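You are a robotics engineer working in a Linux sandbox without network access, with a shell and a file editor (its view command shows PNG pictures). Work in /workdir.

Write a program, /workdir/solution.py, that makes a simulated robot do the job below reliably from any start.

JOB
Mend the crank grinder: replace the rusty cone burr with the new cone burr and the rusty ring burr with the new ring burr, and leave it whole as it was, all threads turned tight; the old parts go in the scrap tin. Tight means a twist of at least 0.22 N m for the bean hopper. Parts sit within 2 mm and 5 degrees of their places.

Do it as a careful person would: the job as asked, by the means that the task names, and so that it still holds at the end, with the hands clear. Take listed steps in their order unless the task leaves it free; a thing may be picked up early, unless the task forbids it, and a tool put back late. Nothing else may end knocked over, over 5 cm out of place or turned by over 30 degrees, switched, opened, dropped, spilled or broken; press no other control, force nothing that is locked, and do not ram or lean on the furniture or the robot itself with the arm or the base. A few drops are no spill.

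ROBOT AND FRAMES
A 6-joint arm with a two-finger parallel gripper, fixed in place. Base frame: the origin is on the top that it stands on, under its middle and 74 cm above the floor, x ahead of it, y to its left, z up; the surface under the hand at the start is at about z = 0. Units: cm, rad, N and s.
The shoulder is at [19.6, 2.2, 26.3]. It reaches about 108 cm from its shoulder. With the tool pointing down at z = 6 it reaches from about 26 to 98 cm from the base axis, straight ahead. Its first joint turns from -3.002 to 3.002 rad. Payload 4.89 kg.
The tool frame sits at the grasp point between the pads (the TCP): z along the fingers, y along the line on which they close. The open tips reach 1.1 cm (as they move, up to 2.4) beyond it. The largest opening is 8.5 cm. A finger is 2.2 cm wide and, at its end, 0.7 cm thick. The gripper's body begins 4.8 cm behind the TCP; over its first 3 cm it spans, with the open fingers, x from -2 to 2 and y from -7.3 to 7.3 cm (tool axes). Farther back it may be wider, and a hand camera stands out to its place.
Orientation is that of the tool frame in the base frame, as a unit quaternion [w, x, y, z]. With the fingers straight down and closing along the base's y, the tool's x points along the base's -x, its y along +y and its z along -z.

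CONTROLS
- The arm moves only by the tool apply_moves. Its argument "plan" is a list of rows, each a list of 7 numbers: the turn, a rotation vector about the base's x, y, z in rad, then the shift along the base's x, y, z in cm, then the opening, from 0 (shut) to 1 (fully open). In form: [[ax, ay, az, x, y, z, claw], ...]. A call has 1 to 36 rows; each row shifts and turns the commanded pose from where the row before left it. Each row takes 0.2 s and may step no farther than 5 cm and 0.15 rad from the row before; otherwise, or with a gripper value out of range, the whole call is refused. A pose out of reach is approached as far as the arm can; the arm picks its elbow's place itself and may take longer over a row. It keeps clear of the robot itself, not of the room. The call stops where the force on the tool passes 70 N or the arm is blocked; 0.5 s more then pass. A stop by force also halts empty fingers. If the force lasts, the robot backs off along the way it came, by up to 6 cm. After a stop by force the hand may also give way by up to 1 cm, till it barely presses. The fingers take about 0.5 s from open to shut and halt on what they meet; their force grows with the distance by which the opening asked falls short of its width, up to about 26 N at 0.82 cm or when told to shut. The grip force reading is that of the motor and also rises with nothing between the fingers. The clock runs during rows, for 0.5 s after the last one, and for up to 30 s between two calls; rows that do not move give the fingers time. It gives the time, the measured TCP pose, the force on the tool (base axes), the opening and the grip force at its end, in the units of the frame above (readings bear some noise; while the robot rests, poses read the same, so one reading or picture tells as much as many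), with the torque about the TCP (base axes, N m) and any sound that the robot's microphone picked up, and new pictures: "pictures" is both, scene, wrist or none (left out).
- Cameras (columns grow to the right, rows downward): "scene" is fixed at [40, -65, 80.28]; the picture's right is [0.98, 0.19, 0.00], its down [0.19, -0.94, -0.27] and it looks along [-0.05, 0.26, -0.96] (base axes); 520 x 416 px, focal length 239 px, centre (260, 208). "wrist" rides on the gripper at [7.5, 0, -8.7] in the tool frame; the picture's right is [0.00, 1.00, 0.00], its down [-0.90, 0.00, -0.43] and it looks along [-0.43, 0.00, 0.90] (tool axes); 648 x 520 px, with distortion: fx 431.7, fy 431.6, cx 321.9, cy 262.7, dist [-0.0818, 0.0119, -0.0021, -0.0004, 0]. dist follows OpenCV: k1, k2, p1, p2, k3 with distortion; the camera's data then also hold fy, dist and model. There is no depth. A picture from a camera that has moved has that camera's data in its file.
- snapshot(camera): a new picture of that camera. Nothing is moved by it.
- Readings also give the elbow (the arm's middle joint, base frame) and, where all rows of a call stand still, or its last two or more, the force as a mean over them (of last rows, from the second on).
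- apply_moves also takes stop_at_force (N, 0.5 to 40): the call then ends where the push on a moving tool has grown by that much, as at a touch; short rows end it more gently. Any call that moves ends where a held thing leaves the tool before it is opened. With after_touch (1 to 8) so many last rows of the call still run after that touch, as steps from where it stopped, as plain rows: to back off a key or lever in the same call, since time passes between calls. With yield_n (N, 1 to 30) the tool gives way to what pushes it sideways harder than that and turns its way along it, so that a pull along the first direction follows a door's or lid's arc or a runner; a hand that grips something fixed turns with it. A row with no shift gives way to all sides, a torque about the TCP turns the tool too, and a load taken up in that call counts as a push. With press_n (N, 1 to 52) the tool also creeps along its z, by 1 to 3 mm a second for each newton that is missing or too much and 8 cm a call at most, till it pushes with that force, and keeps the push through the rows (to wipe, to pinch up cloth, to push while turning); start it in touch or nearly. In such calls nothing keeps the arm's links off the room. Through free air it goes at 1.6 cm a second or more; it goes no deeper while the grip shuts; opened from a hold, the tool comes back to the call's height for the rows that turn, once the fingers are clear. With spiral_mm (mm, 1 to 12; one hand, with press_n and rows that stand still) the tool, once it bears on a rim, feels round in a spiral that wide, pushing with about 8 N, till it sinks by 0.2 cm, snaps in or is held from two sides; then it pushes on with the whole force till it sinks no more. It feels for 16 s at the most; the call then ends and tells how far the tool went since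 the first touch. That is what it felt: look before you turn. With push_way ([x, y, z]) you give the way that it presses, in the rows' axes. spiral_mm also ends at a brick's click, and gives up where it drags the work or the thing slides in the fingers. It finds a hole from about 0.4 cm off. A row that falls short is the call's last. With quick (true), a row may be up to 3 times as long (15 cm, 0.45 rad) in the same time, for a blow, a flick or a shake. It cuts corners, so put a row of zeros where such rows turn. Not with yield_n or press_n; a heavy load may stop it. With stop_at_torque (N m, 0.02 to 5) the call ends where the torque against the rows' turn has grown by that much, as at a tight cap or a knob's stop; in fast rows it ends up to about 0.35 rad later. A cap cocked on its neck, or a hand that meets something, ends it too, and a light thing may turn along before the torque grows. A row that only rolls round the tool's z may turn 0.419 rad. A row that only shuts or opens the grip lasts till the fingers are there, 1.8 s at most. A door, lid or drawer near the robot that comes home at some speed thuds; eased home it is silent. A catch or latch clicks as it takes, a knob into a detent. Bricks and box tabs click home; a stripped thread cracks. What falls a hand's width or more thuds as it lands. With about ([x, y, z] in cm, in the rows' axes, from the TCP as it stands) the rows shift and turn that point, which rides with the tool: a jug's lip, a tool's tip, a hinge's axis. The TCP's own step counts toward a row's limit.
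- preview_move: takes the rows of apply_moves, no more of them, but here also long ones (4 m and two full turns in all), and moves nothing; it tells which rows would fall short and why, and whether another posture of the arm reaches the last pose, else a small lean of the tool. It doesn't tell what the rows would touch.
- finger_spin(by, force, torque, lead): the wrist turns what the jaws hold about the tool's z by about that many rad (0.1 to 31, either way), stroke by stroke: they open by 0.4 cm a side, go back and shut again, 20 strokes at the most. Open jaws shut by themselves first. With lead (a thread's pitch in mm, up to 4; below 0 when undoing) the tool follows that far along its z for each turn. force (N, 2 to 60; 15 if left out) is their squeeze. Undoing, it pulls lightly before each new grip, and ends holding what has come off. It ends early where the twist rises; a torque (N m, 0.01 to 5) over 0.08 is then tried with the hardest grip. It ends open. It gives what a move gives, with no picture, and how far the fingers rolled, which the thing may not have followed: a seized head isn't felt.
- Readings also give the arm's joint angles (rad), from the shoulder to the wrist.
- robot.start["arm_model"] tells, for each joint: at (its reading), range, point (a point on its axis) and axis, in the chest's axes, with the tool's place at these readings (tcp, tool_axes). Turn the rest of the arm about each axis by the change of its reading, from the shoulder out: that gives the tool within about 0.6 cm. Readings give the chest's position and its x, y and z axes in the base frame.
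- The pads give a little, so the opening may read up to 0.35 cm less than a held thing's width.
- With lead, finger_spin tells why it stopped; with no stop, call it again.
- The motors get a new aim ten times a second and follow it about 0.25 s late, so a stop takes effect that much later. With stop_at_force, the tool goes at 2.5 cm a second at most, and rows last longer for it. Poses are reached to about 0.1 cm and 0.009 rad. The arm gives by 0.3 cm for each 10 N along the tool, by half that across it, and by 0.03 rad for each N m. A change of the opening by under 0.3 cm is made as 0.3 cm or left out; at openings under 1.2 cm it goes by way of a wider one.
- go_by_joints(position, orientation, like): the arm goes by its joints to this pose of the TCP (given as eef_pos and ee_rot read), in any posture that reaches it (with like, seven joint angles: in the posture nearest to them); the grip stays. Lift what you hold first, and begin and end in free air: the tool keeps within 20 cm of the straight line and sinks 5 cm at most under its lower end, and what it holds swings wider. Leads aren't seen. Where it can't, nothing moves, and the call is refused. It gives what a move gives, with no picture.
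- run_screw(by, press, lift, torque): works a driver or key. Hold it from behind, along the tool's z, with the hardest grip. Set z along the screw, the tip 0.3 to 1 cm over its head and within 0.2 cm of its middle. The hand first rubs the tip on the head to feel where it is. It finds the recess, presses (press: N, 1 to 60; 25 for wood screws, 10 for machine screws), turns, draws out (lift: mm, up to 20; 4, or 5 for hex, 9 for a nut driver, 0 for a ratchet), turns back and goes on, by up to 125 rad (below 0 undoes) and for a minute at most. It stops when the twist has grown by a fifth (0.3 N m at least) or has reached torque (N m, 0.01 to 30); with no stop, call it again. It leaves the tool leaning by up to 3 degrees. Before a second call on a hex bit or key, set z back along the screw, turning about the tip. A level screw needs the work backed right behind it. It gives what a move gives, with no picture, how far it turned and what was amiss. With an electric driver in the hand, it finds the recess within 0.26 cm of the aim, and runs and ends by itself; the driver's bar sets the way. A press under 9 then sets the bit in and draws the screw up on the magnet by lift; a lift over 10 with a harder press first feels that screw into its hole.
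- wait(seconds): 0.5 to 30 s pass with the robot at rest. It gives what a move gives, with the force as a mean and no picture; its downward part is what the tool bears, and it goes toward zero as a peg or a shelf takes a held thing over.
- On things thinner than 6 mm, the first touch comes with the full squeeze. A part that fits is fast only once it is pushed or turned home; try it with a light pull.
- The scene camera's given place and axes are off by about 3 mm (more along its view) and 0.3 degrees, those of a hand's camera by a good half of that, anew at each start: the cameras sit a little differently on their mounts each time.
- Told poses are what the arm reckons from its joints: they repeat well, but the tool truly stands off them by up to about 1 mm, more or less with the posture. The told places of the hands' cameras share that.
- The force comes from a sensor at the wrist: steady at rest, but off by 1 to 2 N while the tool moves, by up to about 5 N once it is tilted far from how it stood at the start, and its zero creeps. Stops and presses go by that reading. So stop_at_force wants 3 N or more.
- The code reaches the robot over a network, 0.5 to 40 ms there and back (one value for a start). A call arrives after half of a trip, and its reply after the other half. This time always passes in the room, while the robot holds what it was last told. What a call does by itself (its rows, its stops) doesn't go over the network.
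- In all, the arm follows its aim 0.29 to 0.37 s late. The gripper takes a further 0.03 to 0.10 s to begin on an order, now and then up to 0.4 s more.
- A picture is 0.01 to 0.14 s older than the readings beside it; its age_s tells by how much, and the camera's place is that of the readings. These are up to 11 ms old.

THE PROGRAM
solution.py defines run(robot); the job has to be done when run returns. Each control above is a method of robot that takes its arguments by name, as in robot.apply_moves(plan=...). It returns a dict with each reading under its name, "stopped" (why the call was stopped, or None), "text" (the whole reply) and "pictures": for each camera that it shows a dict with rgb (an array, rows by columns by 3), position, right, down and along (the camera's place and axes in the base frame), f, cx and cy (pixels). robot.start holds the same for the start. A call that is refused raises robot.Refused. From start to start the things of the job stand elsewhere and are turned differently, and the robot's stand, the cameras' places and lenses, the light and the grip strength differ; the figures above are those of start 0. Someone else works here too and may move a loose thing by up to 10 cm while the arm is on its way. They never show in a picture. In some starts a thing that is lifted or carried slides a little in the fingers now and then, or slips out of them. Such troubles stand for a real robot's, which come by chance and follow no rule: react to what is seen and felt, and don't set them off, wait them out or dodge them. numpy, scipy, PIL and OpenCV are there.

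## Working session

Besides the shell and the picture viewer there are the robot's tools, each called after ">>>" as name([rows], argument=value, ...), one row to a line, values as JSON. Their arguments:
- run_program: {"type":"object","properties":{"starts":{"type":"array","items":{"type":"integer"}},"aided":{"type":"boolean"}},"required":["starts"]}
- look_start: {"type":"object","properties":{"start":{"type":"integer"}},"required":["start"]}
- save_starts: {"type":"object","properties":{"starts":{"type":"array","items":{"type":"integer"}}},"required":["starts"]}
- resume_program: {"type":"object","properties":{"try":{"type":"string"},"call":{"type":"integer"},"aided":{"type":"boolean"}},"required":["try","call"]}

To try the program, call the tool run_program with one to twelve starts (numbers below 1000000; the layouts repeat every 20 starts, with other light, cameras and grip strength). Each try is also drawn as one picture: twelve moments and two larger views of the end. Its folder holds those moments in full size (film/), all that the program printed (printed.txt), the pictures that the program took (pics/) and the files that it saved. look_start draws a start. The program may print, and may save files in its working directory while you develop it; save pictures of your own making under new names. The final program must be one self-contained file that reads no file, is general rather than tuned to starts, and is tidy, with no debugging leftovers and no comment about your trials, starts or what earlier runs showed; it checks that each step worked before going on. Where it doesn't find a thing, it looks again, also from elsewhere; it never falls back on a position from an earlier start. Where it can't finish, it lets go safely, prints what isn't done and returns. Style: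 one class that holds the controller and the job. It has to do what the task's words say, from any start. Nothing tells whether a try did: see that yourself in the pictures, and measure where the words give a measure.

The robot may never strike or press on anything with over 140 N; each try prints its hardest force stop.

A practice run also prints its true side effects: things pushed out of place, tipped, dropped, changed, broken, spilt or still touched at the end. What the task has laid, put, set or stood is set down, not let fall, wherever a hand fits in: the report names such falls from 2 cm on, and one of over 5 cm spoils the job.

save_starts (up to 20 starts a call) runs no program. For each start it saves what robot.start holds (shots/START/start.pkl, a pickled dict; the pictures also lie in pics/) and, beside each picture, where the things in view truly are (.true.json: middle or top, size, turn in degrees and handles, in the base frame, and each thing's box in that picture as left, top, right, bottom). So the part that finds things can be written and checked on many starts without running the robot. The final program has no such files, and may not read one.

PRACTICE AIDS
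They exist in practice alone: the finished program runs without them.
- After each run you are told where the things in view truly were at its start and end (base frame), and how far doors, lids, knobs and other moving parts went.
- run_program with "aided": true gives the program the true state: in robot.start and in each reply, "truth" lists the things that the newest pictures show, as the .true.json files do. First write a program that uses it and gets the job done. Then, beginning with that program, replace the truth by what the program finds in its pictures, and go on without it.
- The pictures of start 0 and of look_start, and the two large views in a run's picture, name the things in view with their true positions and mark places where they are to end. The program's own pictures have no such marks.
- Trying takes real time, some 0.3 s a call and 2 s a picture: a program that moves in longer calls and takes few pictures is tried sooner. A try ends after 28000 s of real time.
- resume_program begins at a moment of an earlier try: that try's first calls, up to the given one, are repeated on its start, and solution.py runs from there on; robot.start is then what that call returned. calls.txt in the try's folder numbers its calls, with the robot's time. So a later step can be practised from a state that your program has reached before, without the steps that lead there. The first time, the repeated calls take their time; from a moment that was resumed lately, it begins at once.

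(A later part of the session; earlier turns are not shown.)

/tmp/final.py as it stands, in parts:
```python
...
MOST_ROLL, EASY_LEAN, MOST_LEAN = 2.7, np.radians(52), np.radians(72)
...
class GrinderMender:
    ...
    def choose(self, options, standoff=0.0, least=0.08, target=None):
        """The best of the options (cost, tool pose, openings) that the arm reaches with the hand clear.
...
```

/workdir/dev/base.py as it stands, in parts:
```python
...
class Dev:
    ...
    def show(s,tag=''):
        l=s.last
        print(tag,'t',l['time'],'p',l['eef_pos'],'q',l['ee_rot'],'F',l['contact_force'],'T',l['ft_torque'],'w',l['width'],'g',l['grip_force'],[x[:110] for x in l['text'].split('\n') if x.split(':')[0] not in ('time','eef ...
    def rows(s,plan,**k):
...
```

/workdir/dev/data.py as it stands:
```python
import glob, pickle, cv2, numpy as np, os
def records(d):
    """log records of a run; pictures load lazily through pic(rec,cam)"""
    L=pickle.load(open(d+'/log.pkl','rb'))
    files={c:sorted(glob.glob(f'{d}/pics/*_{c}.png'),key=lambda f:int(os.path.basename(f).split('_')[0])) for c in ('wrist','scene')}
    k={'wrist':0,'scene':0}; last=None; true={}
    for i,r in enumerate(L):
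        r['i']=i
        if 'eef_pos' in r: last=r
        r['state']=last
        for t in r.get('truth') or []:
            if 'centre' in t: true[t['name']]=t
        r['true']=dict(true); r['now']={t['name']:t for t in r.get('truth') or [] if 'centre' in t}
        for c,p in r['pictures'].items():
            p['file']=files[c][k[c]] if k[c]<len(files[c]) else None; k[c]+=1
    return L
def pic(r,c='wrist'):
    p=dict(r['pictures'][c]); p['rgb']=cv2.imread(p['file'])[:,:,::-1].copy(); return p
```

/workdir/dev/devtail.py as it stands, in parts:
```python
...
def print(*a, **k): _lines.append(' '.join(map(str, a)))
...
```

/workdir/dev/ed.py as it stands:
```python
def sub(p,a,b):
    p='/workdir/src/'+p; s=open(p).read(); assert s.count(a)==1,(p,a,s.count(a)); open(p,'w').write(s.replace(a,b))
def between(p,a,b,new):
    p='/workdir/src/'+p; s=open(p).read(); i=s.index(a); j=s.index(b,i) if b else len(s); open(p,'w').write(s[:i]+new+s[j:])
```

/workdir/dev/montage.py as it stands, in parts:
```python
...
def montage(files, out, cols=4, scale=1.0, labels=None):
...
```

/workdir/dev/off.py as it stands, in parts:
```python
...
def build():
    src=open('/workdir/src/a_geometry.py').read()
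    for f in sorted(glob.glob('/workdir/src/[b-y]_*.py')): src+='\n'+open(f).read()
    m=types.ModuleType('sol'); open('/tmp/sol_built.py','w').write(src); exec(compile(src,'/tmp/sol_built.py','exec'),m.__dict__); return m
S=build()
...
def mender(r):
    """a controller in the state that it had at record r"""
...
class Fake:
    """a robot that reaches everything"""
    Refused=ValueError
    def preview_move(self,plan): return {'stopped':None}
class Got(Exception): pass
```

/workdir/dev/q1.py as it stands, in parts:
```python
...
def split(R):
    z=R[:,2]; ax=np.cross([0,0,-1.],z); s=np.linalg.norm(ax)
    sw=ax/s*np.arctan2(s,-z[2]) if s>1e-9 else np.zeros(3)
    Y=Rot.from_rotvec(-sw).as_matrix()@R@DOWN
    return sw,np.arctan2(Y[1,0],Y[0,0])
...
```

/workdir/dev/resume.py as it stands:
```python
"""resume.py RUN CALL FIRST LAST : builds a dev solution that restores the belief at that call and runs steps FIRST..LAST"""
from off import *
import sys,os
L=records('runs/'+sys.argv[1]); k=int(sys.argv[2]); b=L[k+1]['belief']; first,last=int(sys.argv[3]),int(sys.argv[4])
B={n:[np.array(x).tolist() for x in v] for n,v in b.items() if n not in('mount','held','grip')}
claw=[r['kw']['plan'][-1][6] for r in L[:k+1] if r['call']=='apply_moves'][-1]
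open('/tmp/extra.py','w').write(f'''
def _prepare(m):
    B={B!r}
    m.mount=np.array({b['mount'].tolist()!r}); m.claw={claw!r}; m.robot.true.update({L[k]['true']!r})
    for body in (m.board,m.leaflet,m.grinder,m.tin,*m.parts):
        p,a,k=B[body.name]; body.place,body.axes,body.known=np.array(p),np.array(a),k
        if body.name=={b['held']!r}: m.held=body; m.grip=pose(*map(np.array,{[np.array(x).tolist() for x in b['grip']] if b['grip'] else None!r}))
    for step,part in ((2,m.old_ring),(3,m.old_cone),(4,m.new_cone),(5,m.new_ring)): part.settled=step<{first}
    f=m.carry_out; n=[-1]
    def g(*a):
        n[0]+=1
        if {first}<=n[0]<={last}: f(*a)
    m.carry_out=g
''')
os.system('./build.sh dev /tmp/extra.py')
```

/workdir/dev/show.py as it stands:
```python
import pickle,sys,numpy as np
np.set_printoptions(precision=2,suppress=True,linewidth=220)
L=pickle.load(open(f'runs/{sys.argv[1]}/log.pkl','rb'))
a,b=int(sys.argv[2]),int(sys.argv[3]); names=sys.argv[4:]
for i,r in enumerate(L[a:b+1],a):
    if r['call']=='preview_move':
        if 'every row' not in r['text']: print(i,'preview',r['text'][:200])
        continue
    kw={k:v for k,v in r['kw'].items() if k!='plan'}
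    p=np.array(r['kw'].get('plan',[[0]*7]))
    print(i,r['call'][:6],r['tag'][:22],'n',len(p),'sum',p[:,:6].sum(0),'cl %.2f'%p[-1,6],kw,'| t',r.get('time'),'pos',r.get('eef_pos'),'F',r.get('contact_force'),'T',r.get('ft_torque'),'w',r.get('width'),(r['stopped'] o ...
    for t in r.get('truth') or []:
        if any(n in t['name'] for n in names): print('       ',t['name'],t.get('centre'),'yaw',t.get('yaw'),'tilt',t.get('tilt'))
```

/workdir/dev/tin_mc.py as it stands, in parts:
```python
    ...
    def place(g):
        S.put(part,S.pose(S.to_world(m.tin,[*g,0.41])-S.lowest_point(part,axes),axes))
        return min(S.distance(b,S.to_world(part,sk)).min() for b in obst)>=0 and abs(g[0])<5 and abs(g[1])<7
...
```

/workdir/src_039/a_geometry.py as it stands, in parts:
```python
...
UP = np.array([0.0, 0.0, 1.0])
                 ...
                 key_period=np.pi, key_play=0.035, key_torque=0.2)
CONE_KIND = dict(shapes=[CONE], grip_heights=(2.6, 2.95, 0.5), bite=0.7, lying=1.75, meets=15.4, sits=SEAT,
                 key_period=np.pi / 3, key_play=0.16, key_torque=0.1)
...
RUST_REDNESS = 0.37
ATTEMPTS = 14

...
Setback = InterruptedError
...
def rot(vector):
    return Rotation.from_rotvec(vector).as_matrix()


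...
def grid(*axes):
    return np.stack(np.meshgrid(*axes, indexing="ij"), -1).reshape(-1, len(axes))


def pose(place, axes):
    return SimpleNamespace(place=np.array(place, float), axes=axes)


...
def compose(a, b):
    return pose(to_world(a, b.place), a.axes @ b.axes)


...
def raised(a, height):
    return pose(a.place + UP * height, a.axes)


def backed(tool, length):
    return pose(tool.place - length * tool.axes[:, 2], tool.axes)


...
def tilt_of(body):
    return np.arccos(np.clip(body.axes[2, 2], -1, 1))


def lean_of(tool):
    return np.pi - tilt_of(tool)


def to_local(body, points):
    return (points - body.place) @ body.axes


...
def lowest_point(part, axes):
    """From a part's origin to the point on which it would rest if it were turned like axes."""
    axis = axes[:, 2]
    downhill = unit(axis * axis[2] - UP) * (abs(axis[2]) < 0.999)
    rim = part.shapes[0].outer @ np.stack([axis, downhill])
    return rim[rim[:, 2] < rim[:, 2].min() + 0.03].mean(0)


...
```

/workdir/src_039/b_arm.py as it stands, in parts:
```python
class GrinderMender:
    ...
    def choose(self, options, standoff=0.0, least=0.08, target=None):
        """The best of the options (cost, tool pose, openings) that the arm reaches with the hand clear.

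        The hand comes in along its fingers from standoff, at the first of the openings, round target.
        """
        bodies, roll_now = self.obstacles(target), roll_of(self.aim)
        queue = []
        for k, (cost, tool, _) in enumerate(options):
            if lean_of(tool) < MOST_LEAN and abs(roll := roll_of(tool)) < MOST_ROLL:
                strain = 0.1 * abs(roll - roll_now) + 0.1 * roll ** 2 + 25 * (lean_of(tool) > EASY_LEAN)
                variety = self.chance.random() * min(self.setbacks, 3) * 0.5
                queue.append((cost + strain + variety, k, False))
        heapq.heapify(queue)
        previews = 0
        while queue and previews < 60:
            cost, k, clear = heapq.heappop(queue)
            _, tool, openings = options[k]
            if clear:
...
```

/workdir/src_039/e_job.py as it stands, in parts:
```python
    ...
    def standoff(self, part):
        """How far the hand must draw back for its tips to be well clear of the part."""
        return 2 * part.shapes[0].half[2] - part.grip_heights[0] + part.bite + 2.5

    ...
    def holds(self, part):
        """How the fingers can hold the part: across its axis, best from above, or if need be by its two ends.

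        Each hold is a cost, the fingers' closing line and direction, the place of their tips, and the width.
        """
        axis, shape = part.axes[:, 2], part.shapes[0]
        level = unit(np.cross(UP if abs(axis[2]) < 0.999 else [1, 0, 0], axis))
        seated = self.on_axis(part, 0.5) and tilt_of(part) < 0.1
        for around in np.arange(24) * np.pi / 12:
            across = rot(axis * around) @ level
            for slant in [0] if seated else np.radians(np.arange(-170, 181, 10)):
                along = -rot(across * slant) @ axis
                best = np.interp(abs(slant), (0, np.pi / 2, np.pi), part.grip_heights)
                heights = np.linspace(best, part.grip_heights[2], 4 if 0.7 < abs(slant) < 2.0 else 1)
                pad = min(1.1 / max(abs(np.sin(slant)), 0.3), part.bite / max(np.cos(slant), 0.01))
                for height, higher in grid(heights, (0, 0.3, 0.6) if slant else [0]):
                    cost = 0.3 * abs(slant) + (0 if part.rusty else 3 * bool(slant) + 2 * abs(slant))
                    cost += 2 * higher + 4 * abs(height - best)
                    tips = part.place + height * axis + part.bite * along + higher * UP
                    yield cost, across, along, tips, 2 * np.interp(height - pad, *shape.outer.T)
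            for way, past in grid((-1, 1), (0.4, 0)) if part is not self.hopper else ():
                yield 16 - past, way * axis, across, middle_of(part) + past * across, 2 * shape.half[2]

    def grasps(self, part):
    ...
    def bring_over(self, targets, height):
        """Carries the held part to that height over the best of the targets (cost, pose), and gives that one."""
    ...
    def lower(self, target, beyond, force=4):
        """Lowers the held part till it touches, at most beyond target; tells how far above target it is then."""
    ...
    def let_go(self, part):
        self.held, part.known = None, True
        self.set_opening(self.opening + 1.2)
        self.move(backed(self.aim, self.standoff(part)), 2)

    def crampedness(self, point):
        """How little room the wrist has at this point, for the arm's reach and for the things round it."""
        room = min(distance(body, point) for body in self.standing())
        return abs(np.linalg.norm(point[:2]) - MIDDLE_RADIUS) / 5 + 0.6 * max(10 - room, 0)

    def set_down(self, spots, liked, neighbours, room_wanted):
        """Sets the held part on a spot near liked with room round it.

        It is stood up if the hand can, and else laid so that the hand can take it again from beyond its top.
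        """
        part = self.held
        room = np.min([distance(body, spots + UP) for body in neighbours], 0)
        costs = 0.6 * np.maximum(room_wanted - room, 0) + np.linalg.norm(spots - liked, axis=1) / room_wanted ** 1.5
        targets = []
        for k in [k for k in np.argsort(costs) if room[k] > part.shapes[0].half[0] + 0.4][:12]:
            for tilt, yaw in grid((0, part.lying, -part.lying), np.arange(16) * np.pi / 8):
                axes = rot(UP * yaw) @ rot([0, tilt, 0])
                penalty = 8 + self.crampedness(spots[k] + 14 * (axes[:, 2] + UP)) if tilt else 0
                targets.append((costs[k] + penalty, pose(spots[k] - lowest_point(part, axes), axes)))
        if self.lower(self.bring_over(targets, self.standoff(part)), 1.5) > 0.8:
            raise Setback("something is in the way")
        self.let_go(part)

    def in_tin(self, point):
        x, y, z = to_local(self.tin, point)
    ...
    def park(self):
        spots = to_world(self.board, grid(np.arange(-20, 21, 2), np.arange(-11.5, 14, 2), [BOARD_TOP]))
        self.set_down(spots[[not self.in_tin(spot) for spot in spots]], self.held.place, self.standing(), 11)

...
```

```bash
cd /workdir; cat > /tmp/t2.py <<'E'
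from off import *
L=records('runs/039_start72')
for r in L[630:]:
    if r['call']=='preview_move': print(r['i'],'PREVIEW',r['text'][:260].replace('\n',' | '))
    else: print(r['i'],r['call'],r['tag'],np.array(r['eef_pos']),np.array(r['joint angles']),r['stopped'])
print(len(L))
for r in L[396:460:6]:
    if r['call']=='preview_move': print(r['i'],'PREVIEW',r['text'][:260].replace('\n',' | '))
    else: print(r['i'],r['call'],r['tag'],np.array(r['eef_pos']),np.array(r['joint angles']),r['stopped'])
E
./py /tmp/t2.py
```

```text
630 apply_moves inspect:new cone burr [ 23.62 -42.45  16.  ] [-1.48  0.15  0.    2.21  2.37  1.57 -1.86] None
631 PREVIEW every row is in reach
632 apply_moves pick_up:new cone burr [ 25.17 -42.63  16.01] [-1.43  0.18  0.    2.18  2.34  1.59 -1.04] None
633 apply_moves pick_up:new cone burr [ 25.23 -42.51   7.66] [-1.43  0.37  0.    2.24  2.6   1.59 -1.04] None
634 apply_moves pick_up:new cone burr [ 25.21 -42.62   7.64] [-1.43  0.37  0.    2.24  2.61  1.59 -1.04] None
635 apply_moves pick_up:new cone burr [ 25.21 -42.62   7.65] [-1.43  0.37  0.    2.24  2.61  1.59 -1.04] None
636 apply_moves pick_up:new cone burr [ 25.16 -42.48   6.68] [-1.43  0.4   0.    2.25  2.64  1.59 -1.04] None
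637 apply_moves pick_up:new cone burr [ 25.07 -42.56   3.67] [-1.43  0.48  0.    2.26  2.73  1.59 -1.04] None
638 apply_moves pick_up:new cone burr [ 25.07 -42.55   3.65] [-1.43  0.48  0.    2.26  2.73  1.59 -1.04] None
639 apply_moves pick_up:new cone burr [ 25.17 -42.54   7.65] [-1.43  0.37  0.    2.24  2.61  1.59 -1.04] None
640 PREVIEW every row is in reach
641 apply_moves  [ 25.14 -42.54  14.98] [-1.43  0.2   0.    2.19  2.38  1.59 -1.04] None
642 apply_moves  [ 23.13 -38.47  14.98] [-1.47  0.1   0.    2.33  2.42  1.58 -1.08] None
643 apply_moves  [ 23.04 -38.46   7.68] [-1.48  0.3   0.    2.38  2.68  1.58 -1.08] None
644 apply_moves  [ 23.04 -38.44   7.67] [-1.48  0.3   0.    2.38  2.68  1.58 -1.08] None
645 apply_moves  [ 23.04 -38.47  12.68] [-1.48  0.15  0.    2.35  2.49  1.57 -1.09] None
646 apply_moves  [ 23.11 -38.46  17.61] [-1.48  0.04  0.    2.29  2.32  1.57 -1.08] None
647 apply_moves  [ 23.11 -38.49  22.7 ] [-1.48 -0.06  0.    2.22  2.15  1.57 -1.08] None
648 apply_moves  [ 23.12 -38.46  27.67] [-1.47 -0.13  0.    2.14  2.    1.57 -1.08] None
649
396 apply_moves inspect:bean hopper [  7.43 -40.56  18.94] [-1.87 -0.03  0.    2.31  2.28  1.57 -2.65] None
402 PREVIEW would fall short: row 1 (row 1: the arm would meet the robot's body; short by 9.3 cm and 0.0 rad; another posture of the arm reaches the last pose)
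408 PREVIEW would fall short: row 1, 2 (row 1: the arm would meet the robot's body; short by 6.2 cm and 0.0 rad; another posture of the arm reaches the last pose)
414 PREVIEW would fall short: row 1, 2 (row 1: the arm would meet the robot's body; short by 6.2 cm and 0.0 rad; another posture of the arm reaches the last pose)
420 PREVIEW would fall short: row 1, 2, 3 (row 1: the arm would meet the robot's body; short by 6.2 cm and 0.0 rad; another posture of the arm reaches the last pose)
426 PREVIEW would fall short: row 1, 2, 3 (row 1: the arm would meet the robot's body; short by 8.1 cm and 0.0 rad; another posture of the arm reaches the last pose)
432 PREVIEW would fall short: row 1, 2 (row 1: the arm would meet the robot's body; short by 8.1 cm and 0.0 rad; another posture of the arm reaches the last pose)
438 PREVIEW would fall short: row 1, 2, 3 (row 1: the arm would meet the robot's body; short by 10.9 cm and 0.0 rad; another posture of the arm reaches the last pose)
444 PREVIEW would fall short: row 1, 2, 3 (row 1: the arm would meet the robot's body; short by 10.9 cm and 0.0 rad; another posture of the arm reaches the last pose)
450 apply_moves  [  8.2  -44.22  24.  ] [-1.83 -0.03  0.    2.15  2.12  1.57 -2.61] None
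456 apply_moves inspect:rusty ring burr [ 20.03 -56.48  28.97] [-1.56  0.24  0.    1.7   1.94  1.57  2.37] None
```

```bash
cd /workdir; python3 dev/show.py 039_start72 634 645 'new cone burr' | cut -c1-230; python3 dev/show.py 039_start72 603 613 'new cone burr' | cut -c1-230
```

```text
634 apply_ pick_up:new cone burr n 1 sum [0. 0. 0. 0. 0. 0.] cl 0.49 {} | t 789.9 pos [25.21, -42.62, 7.64] F [0.4, 0.5, 1.1] T [-0.08, 0.07, 0.0] w 4.2  []
        new cone burr [24.3, -42.1, 2.2] yaw -123.0 tilt 101
635 apply_ pick_up:new cone burr n 1 sum [0. 0. 0. 0. 0. 0.] cl 0.49 {'pictures': 'wrist'} | t 790.8 pos [25.21, -42.62, 7.65] F [0.6, 0.6, 0.8] T [-0.1, 0.11, 0.0] w 4.2  []
        new cone burr [24.3, -42.1, 2.2] yaw -123.0 tilt 101
636 apply_ pick_up:new cone burr n 1 sum [-0.   -0.   -0.   -0.03  0.03 -0.99] cl 0.49 {} | t 791.8 pos [25.16, -42.48, 6.68] F [0.2, 1.0, 0.2] T [-0.15, 0.04, 0.01] w 4.2  []
        new cone burr [24.3, -42.1, 2.2] yaw -123.0 tilt 101
637 apply_ pick_up:new cone burr n 7 sum [-0.   -0.   -0.   -0.04 -0.01 -3.01] cl 0.49 {'stop_at_force': 7} | t 793.9 pos [25.07, -42.56, 3.67] F [0.0, 0.8, 0.2] T [-0.14, 0.02, 0.0] w 4.2  []
        new cone burr [24.3, -42.1, 2.2] yaw -123.0 tilt 101
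638 apply_ pick_up:new cone burr n 1 sum [0. 0. 0. 0. 0. 0.] cl 0.00 {} | t 795.2 pos [25.07, -42.55, 3.65] F [-0.2, 0.9, 0.2] T [-0.13, 0.02, -0.02] w 1.56  []
        new cone burr [23.8, -42.0, 2.2] yaw -122.0 tilt 99
639 apply_ pick_up:new cone burr n 3 sum [-0.    0.   -0.    0.08 -0.03  4.  ] cl 0.00 {} | t 796.5 pos [25.17, -42.54, 7.65] F [0.1, 0.7, -0.5] T [-0.1, 0.03, -0.01] w 1.56  []
        new cone burr [23.9, -42.0, 6.2] yaw -122.0 tilt 99
641 apply_  n 3 sum [0.   0.   0.   0.   0.   7.35] cl 0.00 {} | t 798.1 pos [25.14, -42.54, 14.98] F [-0.3, 0.8, -0.4] T [-0.12, -0.04, -0.01] w 1.52  []
        new cone burr [23.9, -42.0, 13.5] yaw -122.0 tilt 99
642 apply_  n 2 sum [-0.01 -0.01 -0.   -2.1   4.07  0.01] cl 0.00 {} | t 799.2 pos [23.13, -38.47, 14.98] F [-0.1, 0.5, -0.4] T [-0.08, -0.02, -0.01] w 1.52  []
        new cone burr [21.8, -37.9, 13.5] yaw -121.0 tilt 98
643 apply_  n 3 sum [ 0.    0.   -0.   -0.03 -0.   -7.31] cl 0.00 {'stop_at_force': 12} | t 802.9 pos [23.04, -38.46, 7.68] F [0.2, 0.9, -0.1] T [-0.14, 0.03, -0.01] w 1.52  []
        new cone burr [21.8, -37.9, 6.2] yaw -121.0 tilt 98
644 apply_  n 1 sum [0. 0. 0. 0. 0. 0.] cl 0.00 {'pictures': 'wrist'} | t 803.8 pos [23.04, -38.44, 7.67] F [0.0, 0.9, 0.0] T [-0.15, 0.01, 0.0] w 1.52  []
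        new cone burr [21.8, -37.9, 6.2] yaw -121.0 tilt 98
645 apply_  n 3 sum [-0.   -0.   -0.    0.02  0.    5.  ] cl 0.00 {} | t 805.3 pos [23.04, -38.47, 12.68] F [0.3, 0.4, -0.2] T [-0.06, 0.06, -0.01] w 1.52  []
        new cone burr [21.8, -37.9, 11.2] yaw -121.0 tilt 98
603 apply_ pick_up:new cone burr n 1 sum [0. 0. 0. 0. 0. 0.] cl 0.49 {'pictures': 'wrist'} | t 742.5 pos [20.03, -40.0, 8.15] F [0.2, 0.6, 0.4] T [-0.1, 0.05, -0.01] w 4.2  []
        new cone burr [20.0, -38.9, 2.2] yaw 171.0 tilt 101
604 apply_ pick_up:new cone burr n 1 sum [-0.   -0.   -0.    0.    0.03 -0.97] cl 0.49 {} | t 743.5 pos [20.04, -39.91, 7.19] F [0.2, 0.7, 0.3] T [-0.12, 0.05, 0.0] w 4.2  []
        new cone burr [20.0, -38.9, 2.2] yaw 171.0 tilt 101
605 apply_ pick_up:new cone burr n 7 sum [-0.   -0.   -0.   -0.    0.03 -3.  ] cl 0.49 {'stop_at_force': 7} | t 745.6 pos [20.03, -39.93, 4.21] F [-0.4, 0.6, 0.6] T [-0.08, -0.05, 0.0] w 4.2  []
        new cone burr [20.0, -38.9, 2.2] yaw 171.0 tilt 101
606 apply_ pick_up:new cone burr n 1 sum [0. 0. 0. 0. 0. 0.] cl 0.00 {} | t 746.7 pos [20.03, -39.92, 4.21] F [0.0, 1.6, 0.3] T [-0.21, 0.03, 0.0] w 1.56  []
        new cone burr [20.0, -38.5, 2.2] yaw 172.0 tilt 99
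607 apply_ pick_up:new cone burr n 3 sum [-0.    0.   -0.    0.   -0.07  4.  ] cl 0.00 {} | t 748.0 pos [20.01, -40.02, 8.16] F [0.2, 1.0, -0.2] T [-0.15, 0.04, -0.01] w 1.56  []
        new cone burr [20.0, -38.6, 6.2] yaw 172.0 tilt 99
609 apply_  n 2 sum [0.   0.   0.   0.   0.   6.82] cl 0.00 {} | t 749.3 pos [20.01, -39.99, 14.96] F [0.3, 0.7, 0.2] T [-0.1, 0.08, -0.02] w 1.56  []
        new cone burr [20.0, -38.5, 13.0] yaw 172.0 tilt 99
610 apply_  n 9 sum [-0.01 -0.01  1.15  5.08 -2.5   0.02] cl 0.00 {} | t 751.9 pos [25.14, -42.55, 15.02] F [-0.1, 0.6, 0.3] T [-0.11, 0.01, -0.01] w 1.56  []
        new cone burr [23.8, -42.0, 13.0] yaw -121.0 tilt 99
611 apply_  n 2 sum [-0.    0.    0.   -0.02  0.02 -6.69] cl 0.00 {'stop_at_force': 12} | t 755.3 pos [25.12, -42.46, 8.31] F [0.1, 0.7, 0.1] T [-0.12, 0.04, 0.0] w 1.56  []
        new cone burr [23.8, -41.9, 6.3] yaw -121.0 tilt 99
612 apply_  n 1 sum [0. 0. 0. 0. 0. 0.] cl 0.00 {'pictures': 'wrist'} | t 756.2 pos [25.12, -42.46, 8.31] F [0.2, 0.8, 0.3] T [-0.14, 0.05, 0.0] w 1.56  []
        new cone burr [23.8, -41.9, 6.3] yaw -121.0 tilt 99
613 apply_  n 3 sum [-0.   -0.   -0.    0.02 -0.01  5.  ] cl 0.00 {} | t 757.7 pos [25.13, -42.47, 13.29] F [0.4, 0.2, -0.8] T [-0.03, 0.06, -0.03] w 1.56  []
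        new cone burr [23.8, -41.9, 11.3] yaw -121.0 tilt 99
```

```bash
cd /workdir; ./py - <<'E'
from ed import *
sub('e_job.py',"best = np.interp(abs(slant), (0, np.pi / 2, np.pi), part.grip_heights)","best = np.interp(abs(slant), (0, part.lying, np.pi), part.grip_heights)")
sub('e_job.py',"heights = np.linspace(best, part.grip_heights[2], 4 if 0.7 < abs(slant) < 2.0 else 1)","heights = (best, best - 0.8, part.grip_heights[2]) if 0.7 < abs(slant) < 2.0 else [best]")
sub('e_job.py',"3 * bool(slant) + 2 * abs(slant))","3 * bool(slant) + 8 * abs(slant))")
sub('e_job.py',"yield 16 - past,","yield (12 if part.rusty else 30) - past,")
sub('a_geometry.py',"grip_heights=(2.6, 2.95, 0.5)","grip_heights=(2.6, 3.1, 0.5)")
sub('a_geometry.py',"ATTEMPTS = 14","ATTEMPTS = 20")
between('e_job.py','''            for tilt, yaw in grid((0, part.lying''','''        self.let_go(part)

    def in_tin''','''            for tilt, yaw in grid((0, part.lying, -part.lying, np.pi), np.arange(16) * np.pi / 8):
                axes = rot(UP * yaw) @ rot([0, tilt, 0])
                penalty = 5 * abs(tilt) + self.crampedness(spots[k] + 14 * (axes[:, 2] + UP)) if tilt else 0
                target = pose(spots[k] - lowest_point(part, axes), axes)
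                targets += [(costs[k] + penalty + 10 * lift, raised(target, lift)) for lift in (0.1, 0.6)]
        if self.lower(self.bring_over(targets, self.standoff(part)), 2.0) > 0.7:
            raise Setback("something is in the way")
''')
E
sed -n 108,135p src/e_job.py
cat > /tmp/t3.py <<'E'
from off import *
import time
L=records('runs/039_start72')
for k in (598,630):
    m=mender(L[k+1]); m.robot=Fake(); m.aim=m.tool; p=m.new_cone; t0=time.time()
    tool,op=m.choose(m.grasps(p),m.standoff(p),target=p)
    print('lean',np.degrees(S.lean_of(tool)),'slant',np.degrees(np.arccos(-tool.axes[:,2]@p.axes[:,2])),op,S.to_local(p,tool.place+2.4*tool.axes[:,2]),'wrist r',np.linalg.norm(S.backed(tool,24.2).place[:2]),time.time()-t0)
m=mender(L[646]); m.robot=Fake(); m.aim=m.tool
def tr(goal): print('lean',np.degrees(S.lean_of(goal)),'tilt',np.degrees(S.tilt_of(S.compose(goal,m.grip)))); raise Got
m.travel=tr; t0=time.time()
try: m.park()
except Got: print(time.time()-t0)
E
./py /tmp/t3.py
```

```text
        if not touched:
            self.move(raised(goal, -beyond), 0.2, stop_at_force=force)
        return self.held.place[2] - target.place[2]

    def let_go(self, part):
        self.held, part.known = None, True
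        self.set_opening(self.opening + 1.2)
        self.move(backed(self.aim, self.standoff(part)), 2)

    def crampedness(self, point):
        """How little room the wrist has at this point, for the arm's reach and for the things round it."""
        room = min(distance(body, point) for body in self.standing())
        return abs(np.linalg.norm(point[:2]) - MIDDLE_RADIUS) / 5 + 0.6 * max(10 - room, 0)

    def set_down(self, spots, liked, neighbours, room_wanted):
        """Sets the held part on a spot near liked with room round it.

        It is stood up if the hand can, and else laid so that the hand can take it again from beyond its top.
        """
        part = self.held
        room = np.min([distance(body, spots + UP) for body in neighbours], 0)
        costs = 0.6 * np.maximum(room_wanted - room, 0) + np.linalg.norm(spots - liked, axis=1) / room_wanted ** 1.5
        targets = []
        for k in [k for k in np.argsort(costs) if room[k] > part.shapes[0].half[0] + 0.4][:12]:
            for tilt, yaw in grid((0, part.lying, -part.lying, np.pi), np.arange(16) * np.pi / 8):
                axes = rot(UP * yaw) @ rot([0, tilt, 0])
                penalty = 5 * abs(tilt) + self.crampedness(spots[k] + 14 * (axes[:, 2] + UP)) if tilt else 0
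                target = pose(spots[k] - lowest_point(part, axes), axes)
lean 20.946576517216858 slant 80.0 4.0 [ 0.1  -0.    2.76] wrist r 53.44824846367527 1.1275825500488281
lean 41.13655970136176 slant 59.99999999999991 4.1139808612501945 [0.02 0.   2.43] wrist r 64.00189591533912 1.1030232906341553
lean 2.016179624766465 tilt 100.26761414789407
0.3183109760284424
```

```bash
cd /workdir; cat > /tmp/t4.py <<'E'
import glob,json,numpy as np,pickle
from off import *
seen=set()
for d in sorted(glob.glob('runs/03[279]_start*')+glob.glob('runs/01[78]_start*')):
    try: L=records(d)
    except Exception: continue
    T=L[-1]['true']; b=T.get('grinder repair board')
    if not b: continue
    n=int(d.split('start')[1])%20
    if n in seen: continue
    seen.add(n)
    R=S.rot([0,0,np.radians(b['yaw'])])
    print(n,[(k,((np.array(t['centre'])-b['centre'])@R).round().tolist(),t['size']) for k,t in T.items() if not any(w in k for w in('burr','hopper','grinder','tin'))])
E
./py /tmp/t4.py; ls shots | head -30
```

```text
0 []
2 []
3 []
4 []
5 []
6 []
7 []
9 []
1 []
10 []
0
1
10
11
12
13
14
15
16
17
18
19
2
3
4
5
6
7
8
9Traceback (most recent call last):
  File "/tmp/t4.py", line 13, in <module>
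    print(n,[(k,((np.array(t['centre'])-b['centre'])@R).round().tolist(),t['size']) for k,t in T.items() if not any(w in k for w in('burr','hopper','grinder','tin'))])
                                                                         ~^^^^^^^^
KeyError: 'size'
```

```bash
cd /workdir; sed -i "s/,t\['size'\])/,t.get('foot_top_z'))/" /tmp/t4.py; ./py /tmp/t4.py; cat > /tmp/t5.py <<'E'
from off import *
ims=[cv2.imread(sorted(glob.glob(f'shots/{k}/pics/*scene.png'))[0]) for k in range(20)]
montage(ims,'view/a.png',5,0.7)
E
./py /tmp/t5.py
```

```text
0 []
2 []
3 []
4 []
5 []
6 []
7 []
9 []
1 []
10 []
11 [('vacuum jar lid', [12.0, 55.0, 26.0], None), ('stepped post', [-27.0, -18.0, -38.0], [-38.3, -36.7]), ('dripper parts board', [-27.0, -5.0, -39.0], [-40.2, -36.3])]
12 []
13 []
15 []
16 []
17 []
18 []
19 []
14 []
8 []
```

View /workdir/view/a.png

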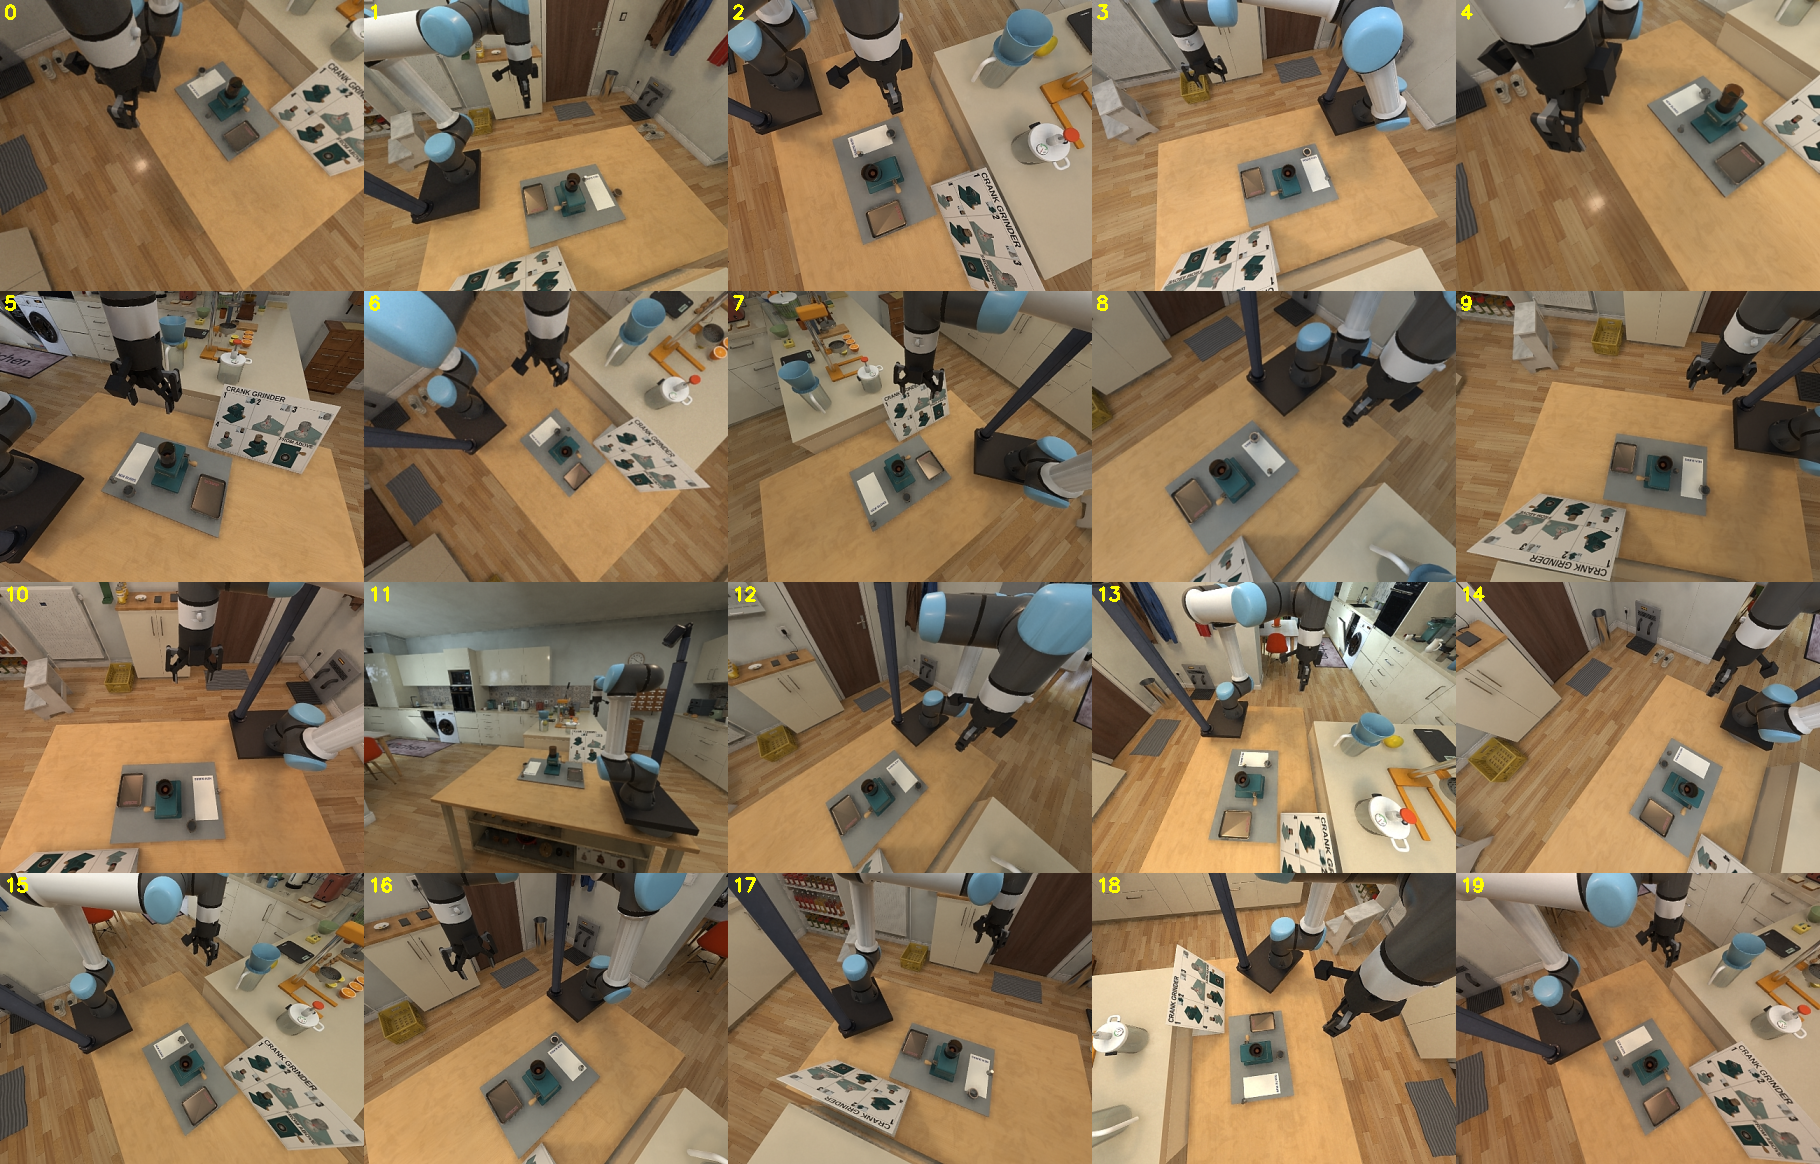

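```bash
cd /workdir; ./py - <<'E'
from ed import *
sub('b_arm.py',"25 * (lean_of(tool) > EASY_LEAN)","40 * max(lean_of(tool) - EASY_LEAN, 0)")
sub('e_job.py','''                for height, higher in grid(heights, (0, 0.3, 0.6) if slant else [0]):
''','''                depth = 1.1 * abs(np.cross(across, along)[2]) - part.bite * along[2]
                for height, higher in grid(heights, np.arange(0, max(depth - 0.05, 0.1), 0.3) if slant else [0]):
''')
sub('e_job.py','''                along = -rot(across * slant) @ axis
''','''                along = -rot(across * slant) @ axis
                if along[2] > -np.cos(MOST_LEAN):
                    continue
''')
E
./py /tmp/t3.py; ./py dev/resume.py 039_start72 630 4 4
```

```text
lean 20.946576517216858 slant 80.0 4.0 [ 0.1  -0.    2.76] wrist r 53.44824846367527 1.2455453872680664
lean 51.136559701361755 slant 49.99999999999991 4.026449285678256 [-0.64 -0.    2.16] wrist r 66.74500421784614 0.9115943908691406
lean 2.016179624766465 tilt 100.26761414789407
0.2968614101409912
1283 /tmp/final.py
```

>>> resume_program(try="039_start72", call=630, aided=true)

```text
start 72: the program ran to its end; ended at 958 s after 117 calls; force stops 0; side effects: none; picture: runs/040_start72/film.png
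truly, at the start (base frame, cm): new cone burr middle [21.4, -45.9, 2.8], turned -129.0 degrees; new ring burr middle [32.5, -36.3, 2.6], turned -36.0 degrees; bean hopper middle [19.5, -56.0, 17.8], turned -90.0 degrees; rusty cone burr middle [19.5, -56.0, 15.3], turned -90.0 degrees; rusty ring burr middle [19.5, -56.0, 15.1], turned -90.0 degrees; scrap tin top [16.5, -73.5, 1.5], turned -90.0 degrees; crank grinder middle [21.0, -56.0, 8.3], turned -90.0 degrees; grinder crank middle [25.3, -63.1, 8.1], turned to 0.0 degrees (shut 0.0, open 360.0); grinder repair board middle [20.5, -56.0, 0.6], turned -90.0 degrees
truly, at the end (base frame, cm): new cone burr middle [19.5, -56.0, 15.3], turned 147.0 degrees; new ring burr middle [32.5, -36.3, 2.6], turned -36.0 degrees; bean hopper middle [8.1, -39.9, 5.1], turned 70.0 degrees; rusty cone burr middle [20.5, -74.5, 3.2], turned -127.0 degrees; rusty ring burr middle [14.5, -72.5, 3.0], turned -124.0 degrees; scrap tin top [16.5, -73.5, 1.5], turned -90.0 degrees; crank grinder middle [21.0, -56.0, 8.3], turned -90.0 degrees; grinder crank middle [25.2, -63.1, 8.1], turned to 0.0 degrees (shut 0.0, open 360.0); grinder repair board middle [20.5, -56.0, 0.6], turned -90.0 degrees; scrap tin middle [16.5, -73.5, 2.2], turned -90.0 degrees
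truly, parts that move: grinder crank turns from 0 (shut) to 360 (open) degrees: 0 at the start, 0 to 0 on the way, 0 at the end
The grinder is mended. BAD 0.0/-3 26.7/54 23.5/160 real 156 cpu 11 | setbacks 2
```

```bash
cd /workdir; cut -c1-200 runs/040_start72/trace.txt; tail -n +9 runs/039_start69/trace.txt | cut -c1-150
```

```text
  [6 t789 c0.4] inspect:new cone True 0.65 G[-13.9   4.8   2.1] z 2.47 err [-0.07 -0.05 -0.06] tilt 101/101 yaw -123.0
Trying again to fit the new cone burr: something has been moved.
  [20 t814 c0.4] inspect:new cone True 0.62 G[-13.9   4.7   2.1] z 2.47 err [-0.08 -0.04 -0.06] tilt 101/101 yaw -123.0
  [29 t833 c1.3] pick_up:new cone w 1.56 grip [ 1.24 -0.    4.29] skew 50.0 lean 51 roll -0.5
  [45 t844 c0.1] measure_grip:new cone 0.49 grip [1.11 0.04 4.43] skew 50.9 err [-0.07 -0.18 -0.03] tilt 1/1 yaw -180.0
  [48 t850 c0.0] lower:new cone above -0.14 z 1.06 err [-0.08 -0.16 -0.04] tilt 0/0 yaw -180.0
  [58 t862 c0.4] inspect:new cone True 0.84 G[-16.1   0.6   2.7] z 1.03 err [ 0.01 -0.03 -0.07] tilt 0/0 yaw -180.0
Trying again to fit the new cone burr: it slipped out of the fingers.
  [80 t898 c1.0] search:new cone 1 tilts reach 13: 0.85 at G[-16.1   0.6   2.8] err [-0.02 -0.02 -0.04] tilt 0/0 yaw -174.0
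  [87 t912 c0.4] inspect:new cone True 0.84 G[-16.1   0.6   2.7] z 1.04 err [-0.03 -0.03 -0.06] tilt 0/0 yaw -174.0
  [96 t927 c1.1] pick_up:new cone w 1.60 grip [-0.05  0.    4.25] skew 0.2 lean 0 roll 0.0
  [100 t932 c0.0] measure_grip:new cone 0.58 grip [-0.02  0.03  4.27] skew 0.6 err [-0.07 -0.1  -0.05] tilt 0/1 yaw 127.0
  [103 t938 c0.0] lower:new cone above -0.34 z 15.06 err [-0.06 -0.03 -0.04] tilt 0/0 yaw 127.0
  [104 t941 c0.0] turn:new cone 1.47 True row 15: roll 0.479 z 14.30 Tz 0.0 err [-0.01 -0.06 -0.1 ] tilt 0/0 yaw 157.0
  [105 t943 c0.0] turn:new cone -0.17 False row - roll 0.651 z 14.34 Tz -0.01 err [-0.03 -0.06 -0.06] tilt 0/0 yaw 147.0
  [116 t957 c0.9] inspect:new cone True 0.61 G[-0.  -0.  15.3] z 13.62 err [-0.05  0.    0.02] tilt 0/0 yaw 147.0 | grinder err [-0.04 -0.01 -0.05] tilt 0/0 yaw -90.0 off [-0. -0.]
The grinder is mended.
BAD 0.0/-3 26.7/54 23.5/160 real 156 cpu 11
  [27 t57 c1.2] inspect:bean hopper True 0.86 G[-0.   0.  17.8] z 13.77 err [-0.03 -0.06 -0.03] tilt 0/0 yaw -90.0 | grinder err [-0.05 -0.06 -0.05] t
  [37 t169 c0.1] spin: it has come off its thread and is still held [-15.708, -6.283]
  [38 t171 c0.3] pick_up:bean hopper w 5.97 grip [ 0.01 -0.    5.72] skew 0.2 lean 1 roll -2.7
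  [42 t183 c0.1] measure_grip:bean hopper 0.53 grip [-0.36 -0.01  5.96] skew 2.3 err [ 0.1  -0.2  -0.02] tilt 3/2 yaw -52.0
Trying again to take the hopper off: the bean hopper has shifted in the fingers.
  [48 t190 c0.0] measure_grip:bean hopper 0.60 grip [-0.34 -0.03  5.97] skew 1.7 err [ 0.03 -0.24 -0.01] tilt 1/2 yaw -75.0
  [51 t196 c0.0] lower:bean hopper above 0.00 z 1.11 err [ 0.01 -0.27 -0.09] tilt 0/1 yaw -75.0
  [61 t208 c0.4] inspect:bean hopper True 0.82 G[-16.2 -11.6   5.1] z 1.14 err [ 0.01 -0.05  0.04] tilt 0/0 yaw -75.0
  [68 t218 c1.0] inspect:rusty ring True 0.83 G[-0.1 -0.  15.1] z 13.56 err [-0.07 -0.02 -0.04] tilt 0/0 yaw -90.0 | grinder err [-0.07 -0.04 -0.05] t
  DROP rusty ring burr at G [-0.1  0.  15.1]
  [78 t235 c0.5] pick_up:rusty ring w 4.32 grip [-0.   -0.    3.76] skew 0.1 lean 0 roll -0.4
  [83 t246 c0.0] measure_grip:rusty ring 0.85 grip [-0.07 -0.06  3.79] skew 0.7 err [ 0.01 -0.15 -0.02] tilt 1/0 yaw -98.0
  [86 t250 c0.0] lower:rusty ring above 0.05 z 1.51 err [ 0.05 -0.16  0.01] tilt 0/1 yaw -98.0
  [96 t261 c0.3] inspect:rusty ring True 0.82 G[17.5 -5.   3. ] z 1.48 err [ 0.   -0.14 -0.02] tilt 0/0 yaw -98.0
  [103 t271 c0.9] inspect:rusty cone True 0.83 G[-0.1  0.  15.3] z 13.64 err [-0.05 -0.03  0.04] tilt 0/0 yaw -90.0 | grinder err [-0.05 -0.04 -0.05] 
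Trying again to put the rusty cone burr in the tin: it slipped out of the fingers.
  [125 t301 c1.0] search:rusty cone 1 tilts reach 13: 0.86 at G[-0.1  0.  15.4] err [-0.04 -0.14  0.07] tilt 0/0 yaw -91.0
  [132 t312 c0.8] inspect:rusty cone True 0.83 G[-0.1  0.  15.3] z 13.65 err [-0.04 -0.11  0.05] tilt 0/0 yaw -91.0 | grinder err [-0.06 -0.01 -0.05] 
  DROP rusty cone burr at G [-0.1  0.  19.3]
Trying again to put the rusty cone burr in the tin: it slipped out of the fingers.
  [155 t348 c1.0] search:rusty cone 1 tilts reach 13: 0.85 at G[-0.1 -0.  15.3] err [-0.07 -0.11  0.05] tilt 0/0 yaw -88.0
  [162 t360 c0.9] inspect:rusty cone True 0.83 G[-0.1 -0.  15.3] z 13.61 err [-0.08 -0.13  0.01] tilt 0/0 yaw -88.0 | grinder err [-0.08 -0.05 -0.05] 
  [171 t374 c0.3] pick_up:rusty cone w 1.55 grip [0.05 0.   4.28] skew 0.1 lean 0 roll 1.0
  [175 t383 c0.0] measure_grip:rusty cone 0.60 grip [0.02 0.01 4.36] skew 0.1 err [-0.06 -0.07 -0.01] tilt 0/0 yaw -89.0
  [178 t387 c0.0] lower:rusty cone above 0.02 z 1.46 err [-0.   -0.14 -0.04] tilt 0/0 yaw -89.0
  [188 t399 c0.3] inspect:rusty cone True 0.79 G[17.5  1.1  3.3] z 1.58 err [ 0.02 -0.09  0.08] tilt 0/0 yaw -89.0
  [197 t411 c0.4] inspect:new cone True 0.56 G[-8.8 -0.5  2.6] z 0.94 err [-0.03 -0.08 -0.16] tilt 0/0 yaw -97.0
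  [206 t429 c1.3] pick_up:new cone w 1.58 grip [ 0.92 -0.    4.2 ] skew 19.8 lean 20 roll 0.2
  DROP new cone burr at G [-12.1   0.    6.8]
Trying again to fit the new cone burr: it slipped out of the fingers.
  [223 t453 c1.1] search:new cone 1 tilts reach 13: 0.67 at G[-12.1  -0.    2.7] err [-0.04 -0.1  -0.06] tilt 0/0 yaw -105.0
  [230 t470 c0.4] inspect:new cone True 0.67 G[-12.1  -0.    2.7] z 1.03 err [-0.04 -0.11 -0.07] tilt 0/0 yaw -105.0
Trying again to fit the new cone burr: it slipped out of the fingers.
  [252 t507 c1.1] search:new cone 1 tilts reach 13: 0.63 at G[-12.1  -0.    2.8] err [-0.02 -0.05 -0.04] tilt 0/0 yaw -104.0
  [259 t522 c0.4] inspect:new cone True 0.67 G[-12.1  -0.    2.9] z 1.16 err [-0.02 -0.04  0.06] tilt 0/0 yaw -104.0
  [268 t534 c1.1] pick_up:new cone w 1.52 grip [-0.02  0.    4.27] skew 0.1 lean 0 roll -0.3
Trying again to fit the new cone burr: it slipped out of the fingers.
  [283 t555 c0.9] search:new cone 1 tilts reach 13: 0.64 at G[-11.9  -0.1   2.8] err [-0.03 -0.07 -0.  ] tilt 0/0 yaw -105.0
  [290 t572 c0.3] inspect:new cone True 0.70 G[-11.9  -0.1   2.9] z 1.19 err [-0.01 -0.06  0.09] tilt 0/0 yaw -105.0
  [299 t586 c1.0] pick_up:new cone w 1.55 grip [0.03 0.   4.36] skew 0.2 lean 0 roll 0.5
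  [303 t590 c0.1] measure_grip:new cone 0.55 grip [-0.25 -0.01  5.11] skew 7.3 err [-0.24 -0.46 -0.72] tilt 7/0 yaw -108.0
Trying again to fit the new cone burr: the new cone burr has shifted in the fingers.
  [308 t603 c0.0] measure_grip:new cone 0.59 grip [-0.2  -0.    4.91] skew 6.4 err [-0.33 -0.39 -0.44] tilt 1/7 yaw -122.0
  [311 t608 c0.0] lower:new cone above -0.36 z 0.74 err [-0.31 -0.41 -0.46] tilt 0/6 yaw -122.0
  [321 t622 c0.3] inspect:new cone True 0.68 G[-14.1  12.7   2.7] z 1.05 err [-0.07 -0.13 -0.05] tilt 0/0 yaw -122.0
  [330 t637 c1.0] pick_up:new cone w 1.55 grip [ 0.02 -0.    4.28] skew 0.2 lean 0 roll -0.3
  [334 t642 c0.0] measure_grip:new cone 0.59 grip [ 0.   -0.07  4.32] skew 0.6 err [-0.   -0.09 -0.03] tilt 0/0 yaw -107.0
  [337 t647 c0.0] lower:new cone above -0.35 z 15.05 err [ 0.06 -0.04 -0.05] tilt 0/0 yaw -106.0
  [338 t652 c0.0] turn:new cone -1.47 True row 24: roll 0.077 z 14.22 Tz 0.02 err [ 0.    0.01 -0.08] tilt 0/0 yaw -157.0
  [339 t654 c0.0] turn:new cone 0.17 False row - roll -0.097 z 14.23 Tz 0.0 err [ 0.    0.   -0.07] tilt 0/0 yaw -147.0
  [350 t669 c0.8] inspect:new cone True 0.63 G[-0.1 -0.  15.4] z 13.66 err [ 0.01 -0.06  0.06] tilt 0/0 yaw -147.0 | grinder err [ 0.02 -0.05 -0.05] t
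  [357 t684 c0.4] inspect:new ring True 0.69 G[-22.3   6.3   2.6] z 1.09 err [-0.03 -0.07 -0.01] tilt 0/0 yaw -143.0
  [366 t698 c1.0] pick_up:new ring w 4.29 grip [-0.03 -0.    3.78] skew 0.0 lean 0 roll 0.4
  DROP new ring burr at G [-22.3   6.4  21. ]
Trying again to fit the new ring burr: it slipped out of the fingers.
  [382 t723 c0.9] search:new ring 1 tilts reach 13: 0.62 at G[-22.3   6.3   2.5] err [-0.06 -0.03 -0.07] tilt 0/0 yaw -141.0
  [389 t739 c0.4] inspect:new ring True 0.74 G[-22.4   6.3   2.6] z 1.11 err [-0.04 -0.03  0.01] tilt 0/0 yaw -141.0
  [398 t755 c1.0] pick_up:new ring w 4.29 grip [ 0.02 -0.    3.73] skew 0.1 lean 0 roll -0.1
Trying again to fit the new ring burr: it slipped out of the fingers.
  [412 t773 c1.0] search:new ring 1 tilts reach 13: 0.69 at G[-22.4   6.4   2.6] err [-0.07 -0.1  -0.01] tilt 0/0 yaw -147.0
  [419 t788 c0.4] inspect:new ring True 0.68 G[-22.4   6.4   2.5] z 1.04 err [-0.07 -0.07 -0.06] tilt 0/0 yaw -147.0
  [428 t802 c1.1] pick_up:new ring w 4.32 grip [-0.03  0.    3.73] skew 0.1 lean 0 roll 1.5
  [432 t807 c0.0] measure_grip:new ring 0.68 grip [-0.06  0.03  3.73] skew 0.4 err [-0.01 -0.08  0.02] tilt 0/0 yaw -117.0
  [435 t813 c0.0] lower:new ring above -0.73 z 14.17 err [ 0.05 -0.11 -0.03] tilt 0/0 yaw -117.0
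  [436 t816 c0.0] turn:new ring 3.31 True row 14: roll 0.194 z 13.86 Tz 0.03 err [ 0.09 -0.14 -0.04] tilt 0/0 yaw -90.0
  [437 t817 c0.0] turn:new ring -0.05 False row - roll 0.239 z 13.91 Tz 0.17 err [ 0.01 -0.14 -0.09] tilt 0/0 yaw -92.0
  [448 t830 c0.9] inspect:new ring True 0.77 G[-0.2 -0.  15.1] z 13.56 err [-0.08 -0.05 -0.04] tilt 0/0 yaw -92.0 | grinder err [-0.08 -0.   -0.05] ti
  [455 t845 c0.4] inspect:bean hopper True 0.81 G[-16.2 -11.6   5.1] z 1.12 err [-0.01 -0.05  0.02] tilt 0/0 yaw -75.0
  [464 t860 c1.1] pick_up:bean hopper w 5.91 grip [0.07 0.   5.64] skew 0.2 lean 0 roll 0.5
  [468 t865 c0.1] measure_grip:bean hopper 0.63 grip [ 0.12 -0.02  5.7 ] skew 0.2 err [-0.04 -0.05  0.01] tilt 0/0 yaw -75.0
  [471 t870 c0.0] lower:bean hopper above -0.30 z 14.70 err [ 0.01 -0.11  0.  ] tilt 0/0 yaw -75.0
  [475 t961 c0.1] spin: the twist at the wrist rose to the torque asked for [17.628, 1.379]
  [484 t971 c1.1] inspect:bean hopper True 0.85 G[-0.2 -0.1 17.8] z 13.82 err [-0.05 -0.02  0.12] tilt 0/0 yaw -84.0 | grinder err [-0.04 -0.07 -0.05]
  [493 t984 c0.0] turn:bean hopper -0.17 True row 4:  roll -0.608 z 13.80 Tz -0.26 err [-0.04 -0.11  0.1 ] tilt 0/0 yaw -84.0
  [503 t1000 c0.4] inspect:rusty ring True 0.83 G[17.5 -5.   3. ] z 1.50 err [ 0.01 -0.13  0.  ] tilt 0/0 yaw -98.0
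  [510 t1009 c0.4] inspect:rusty cone True 0.80 G[17.5  1.1  3.2] z 1.53 err [ 0.   -0.1   0.03] tilt 0/0 yaw -89.0
The grinder is mended.
OK 0.0/3 0.1/-2 0.1/7 real 1041 cpu 54
```

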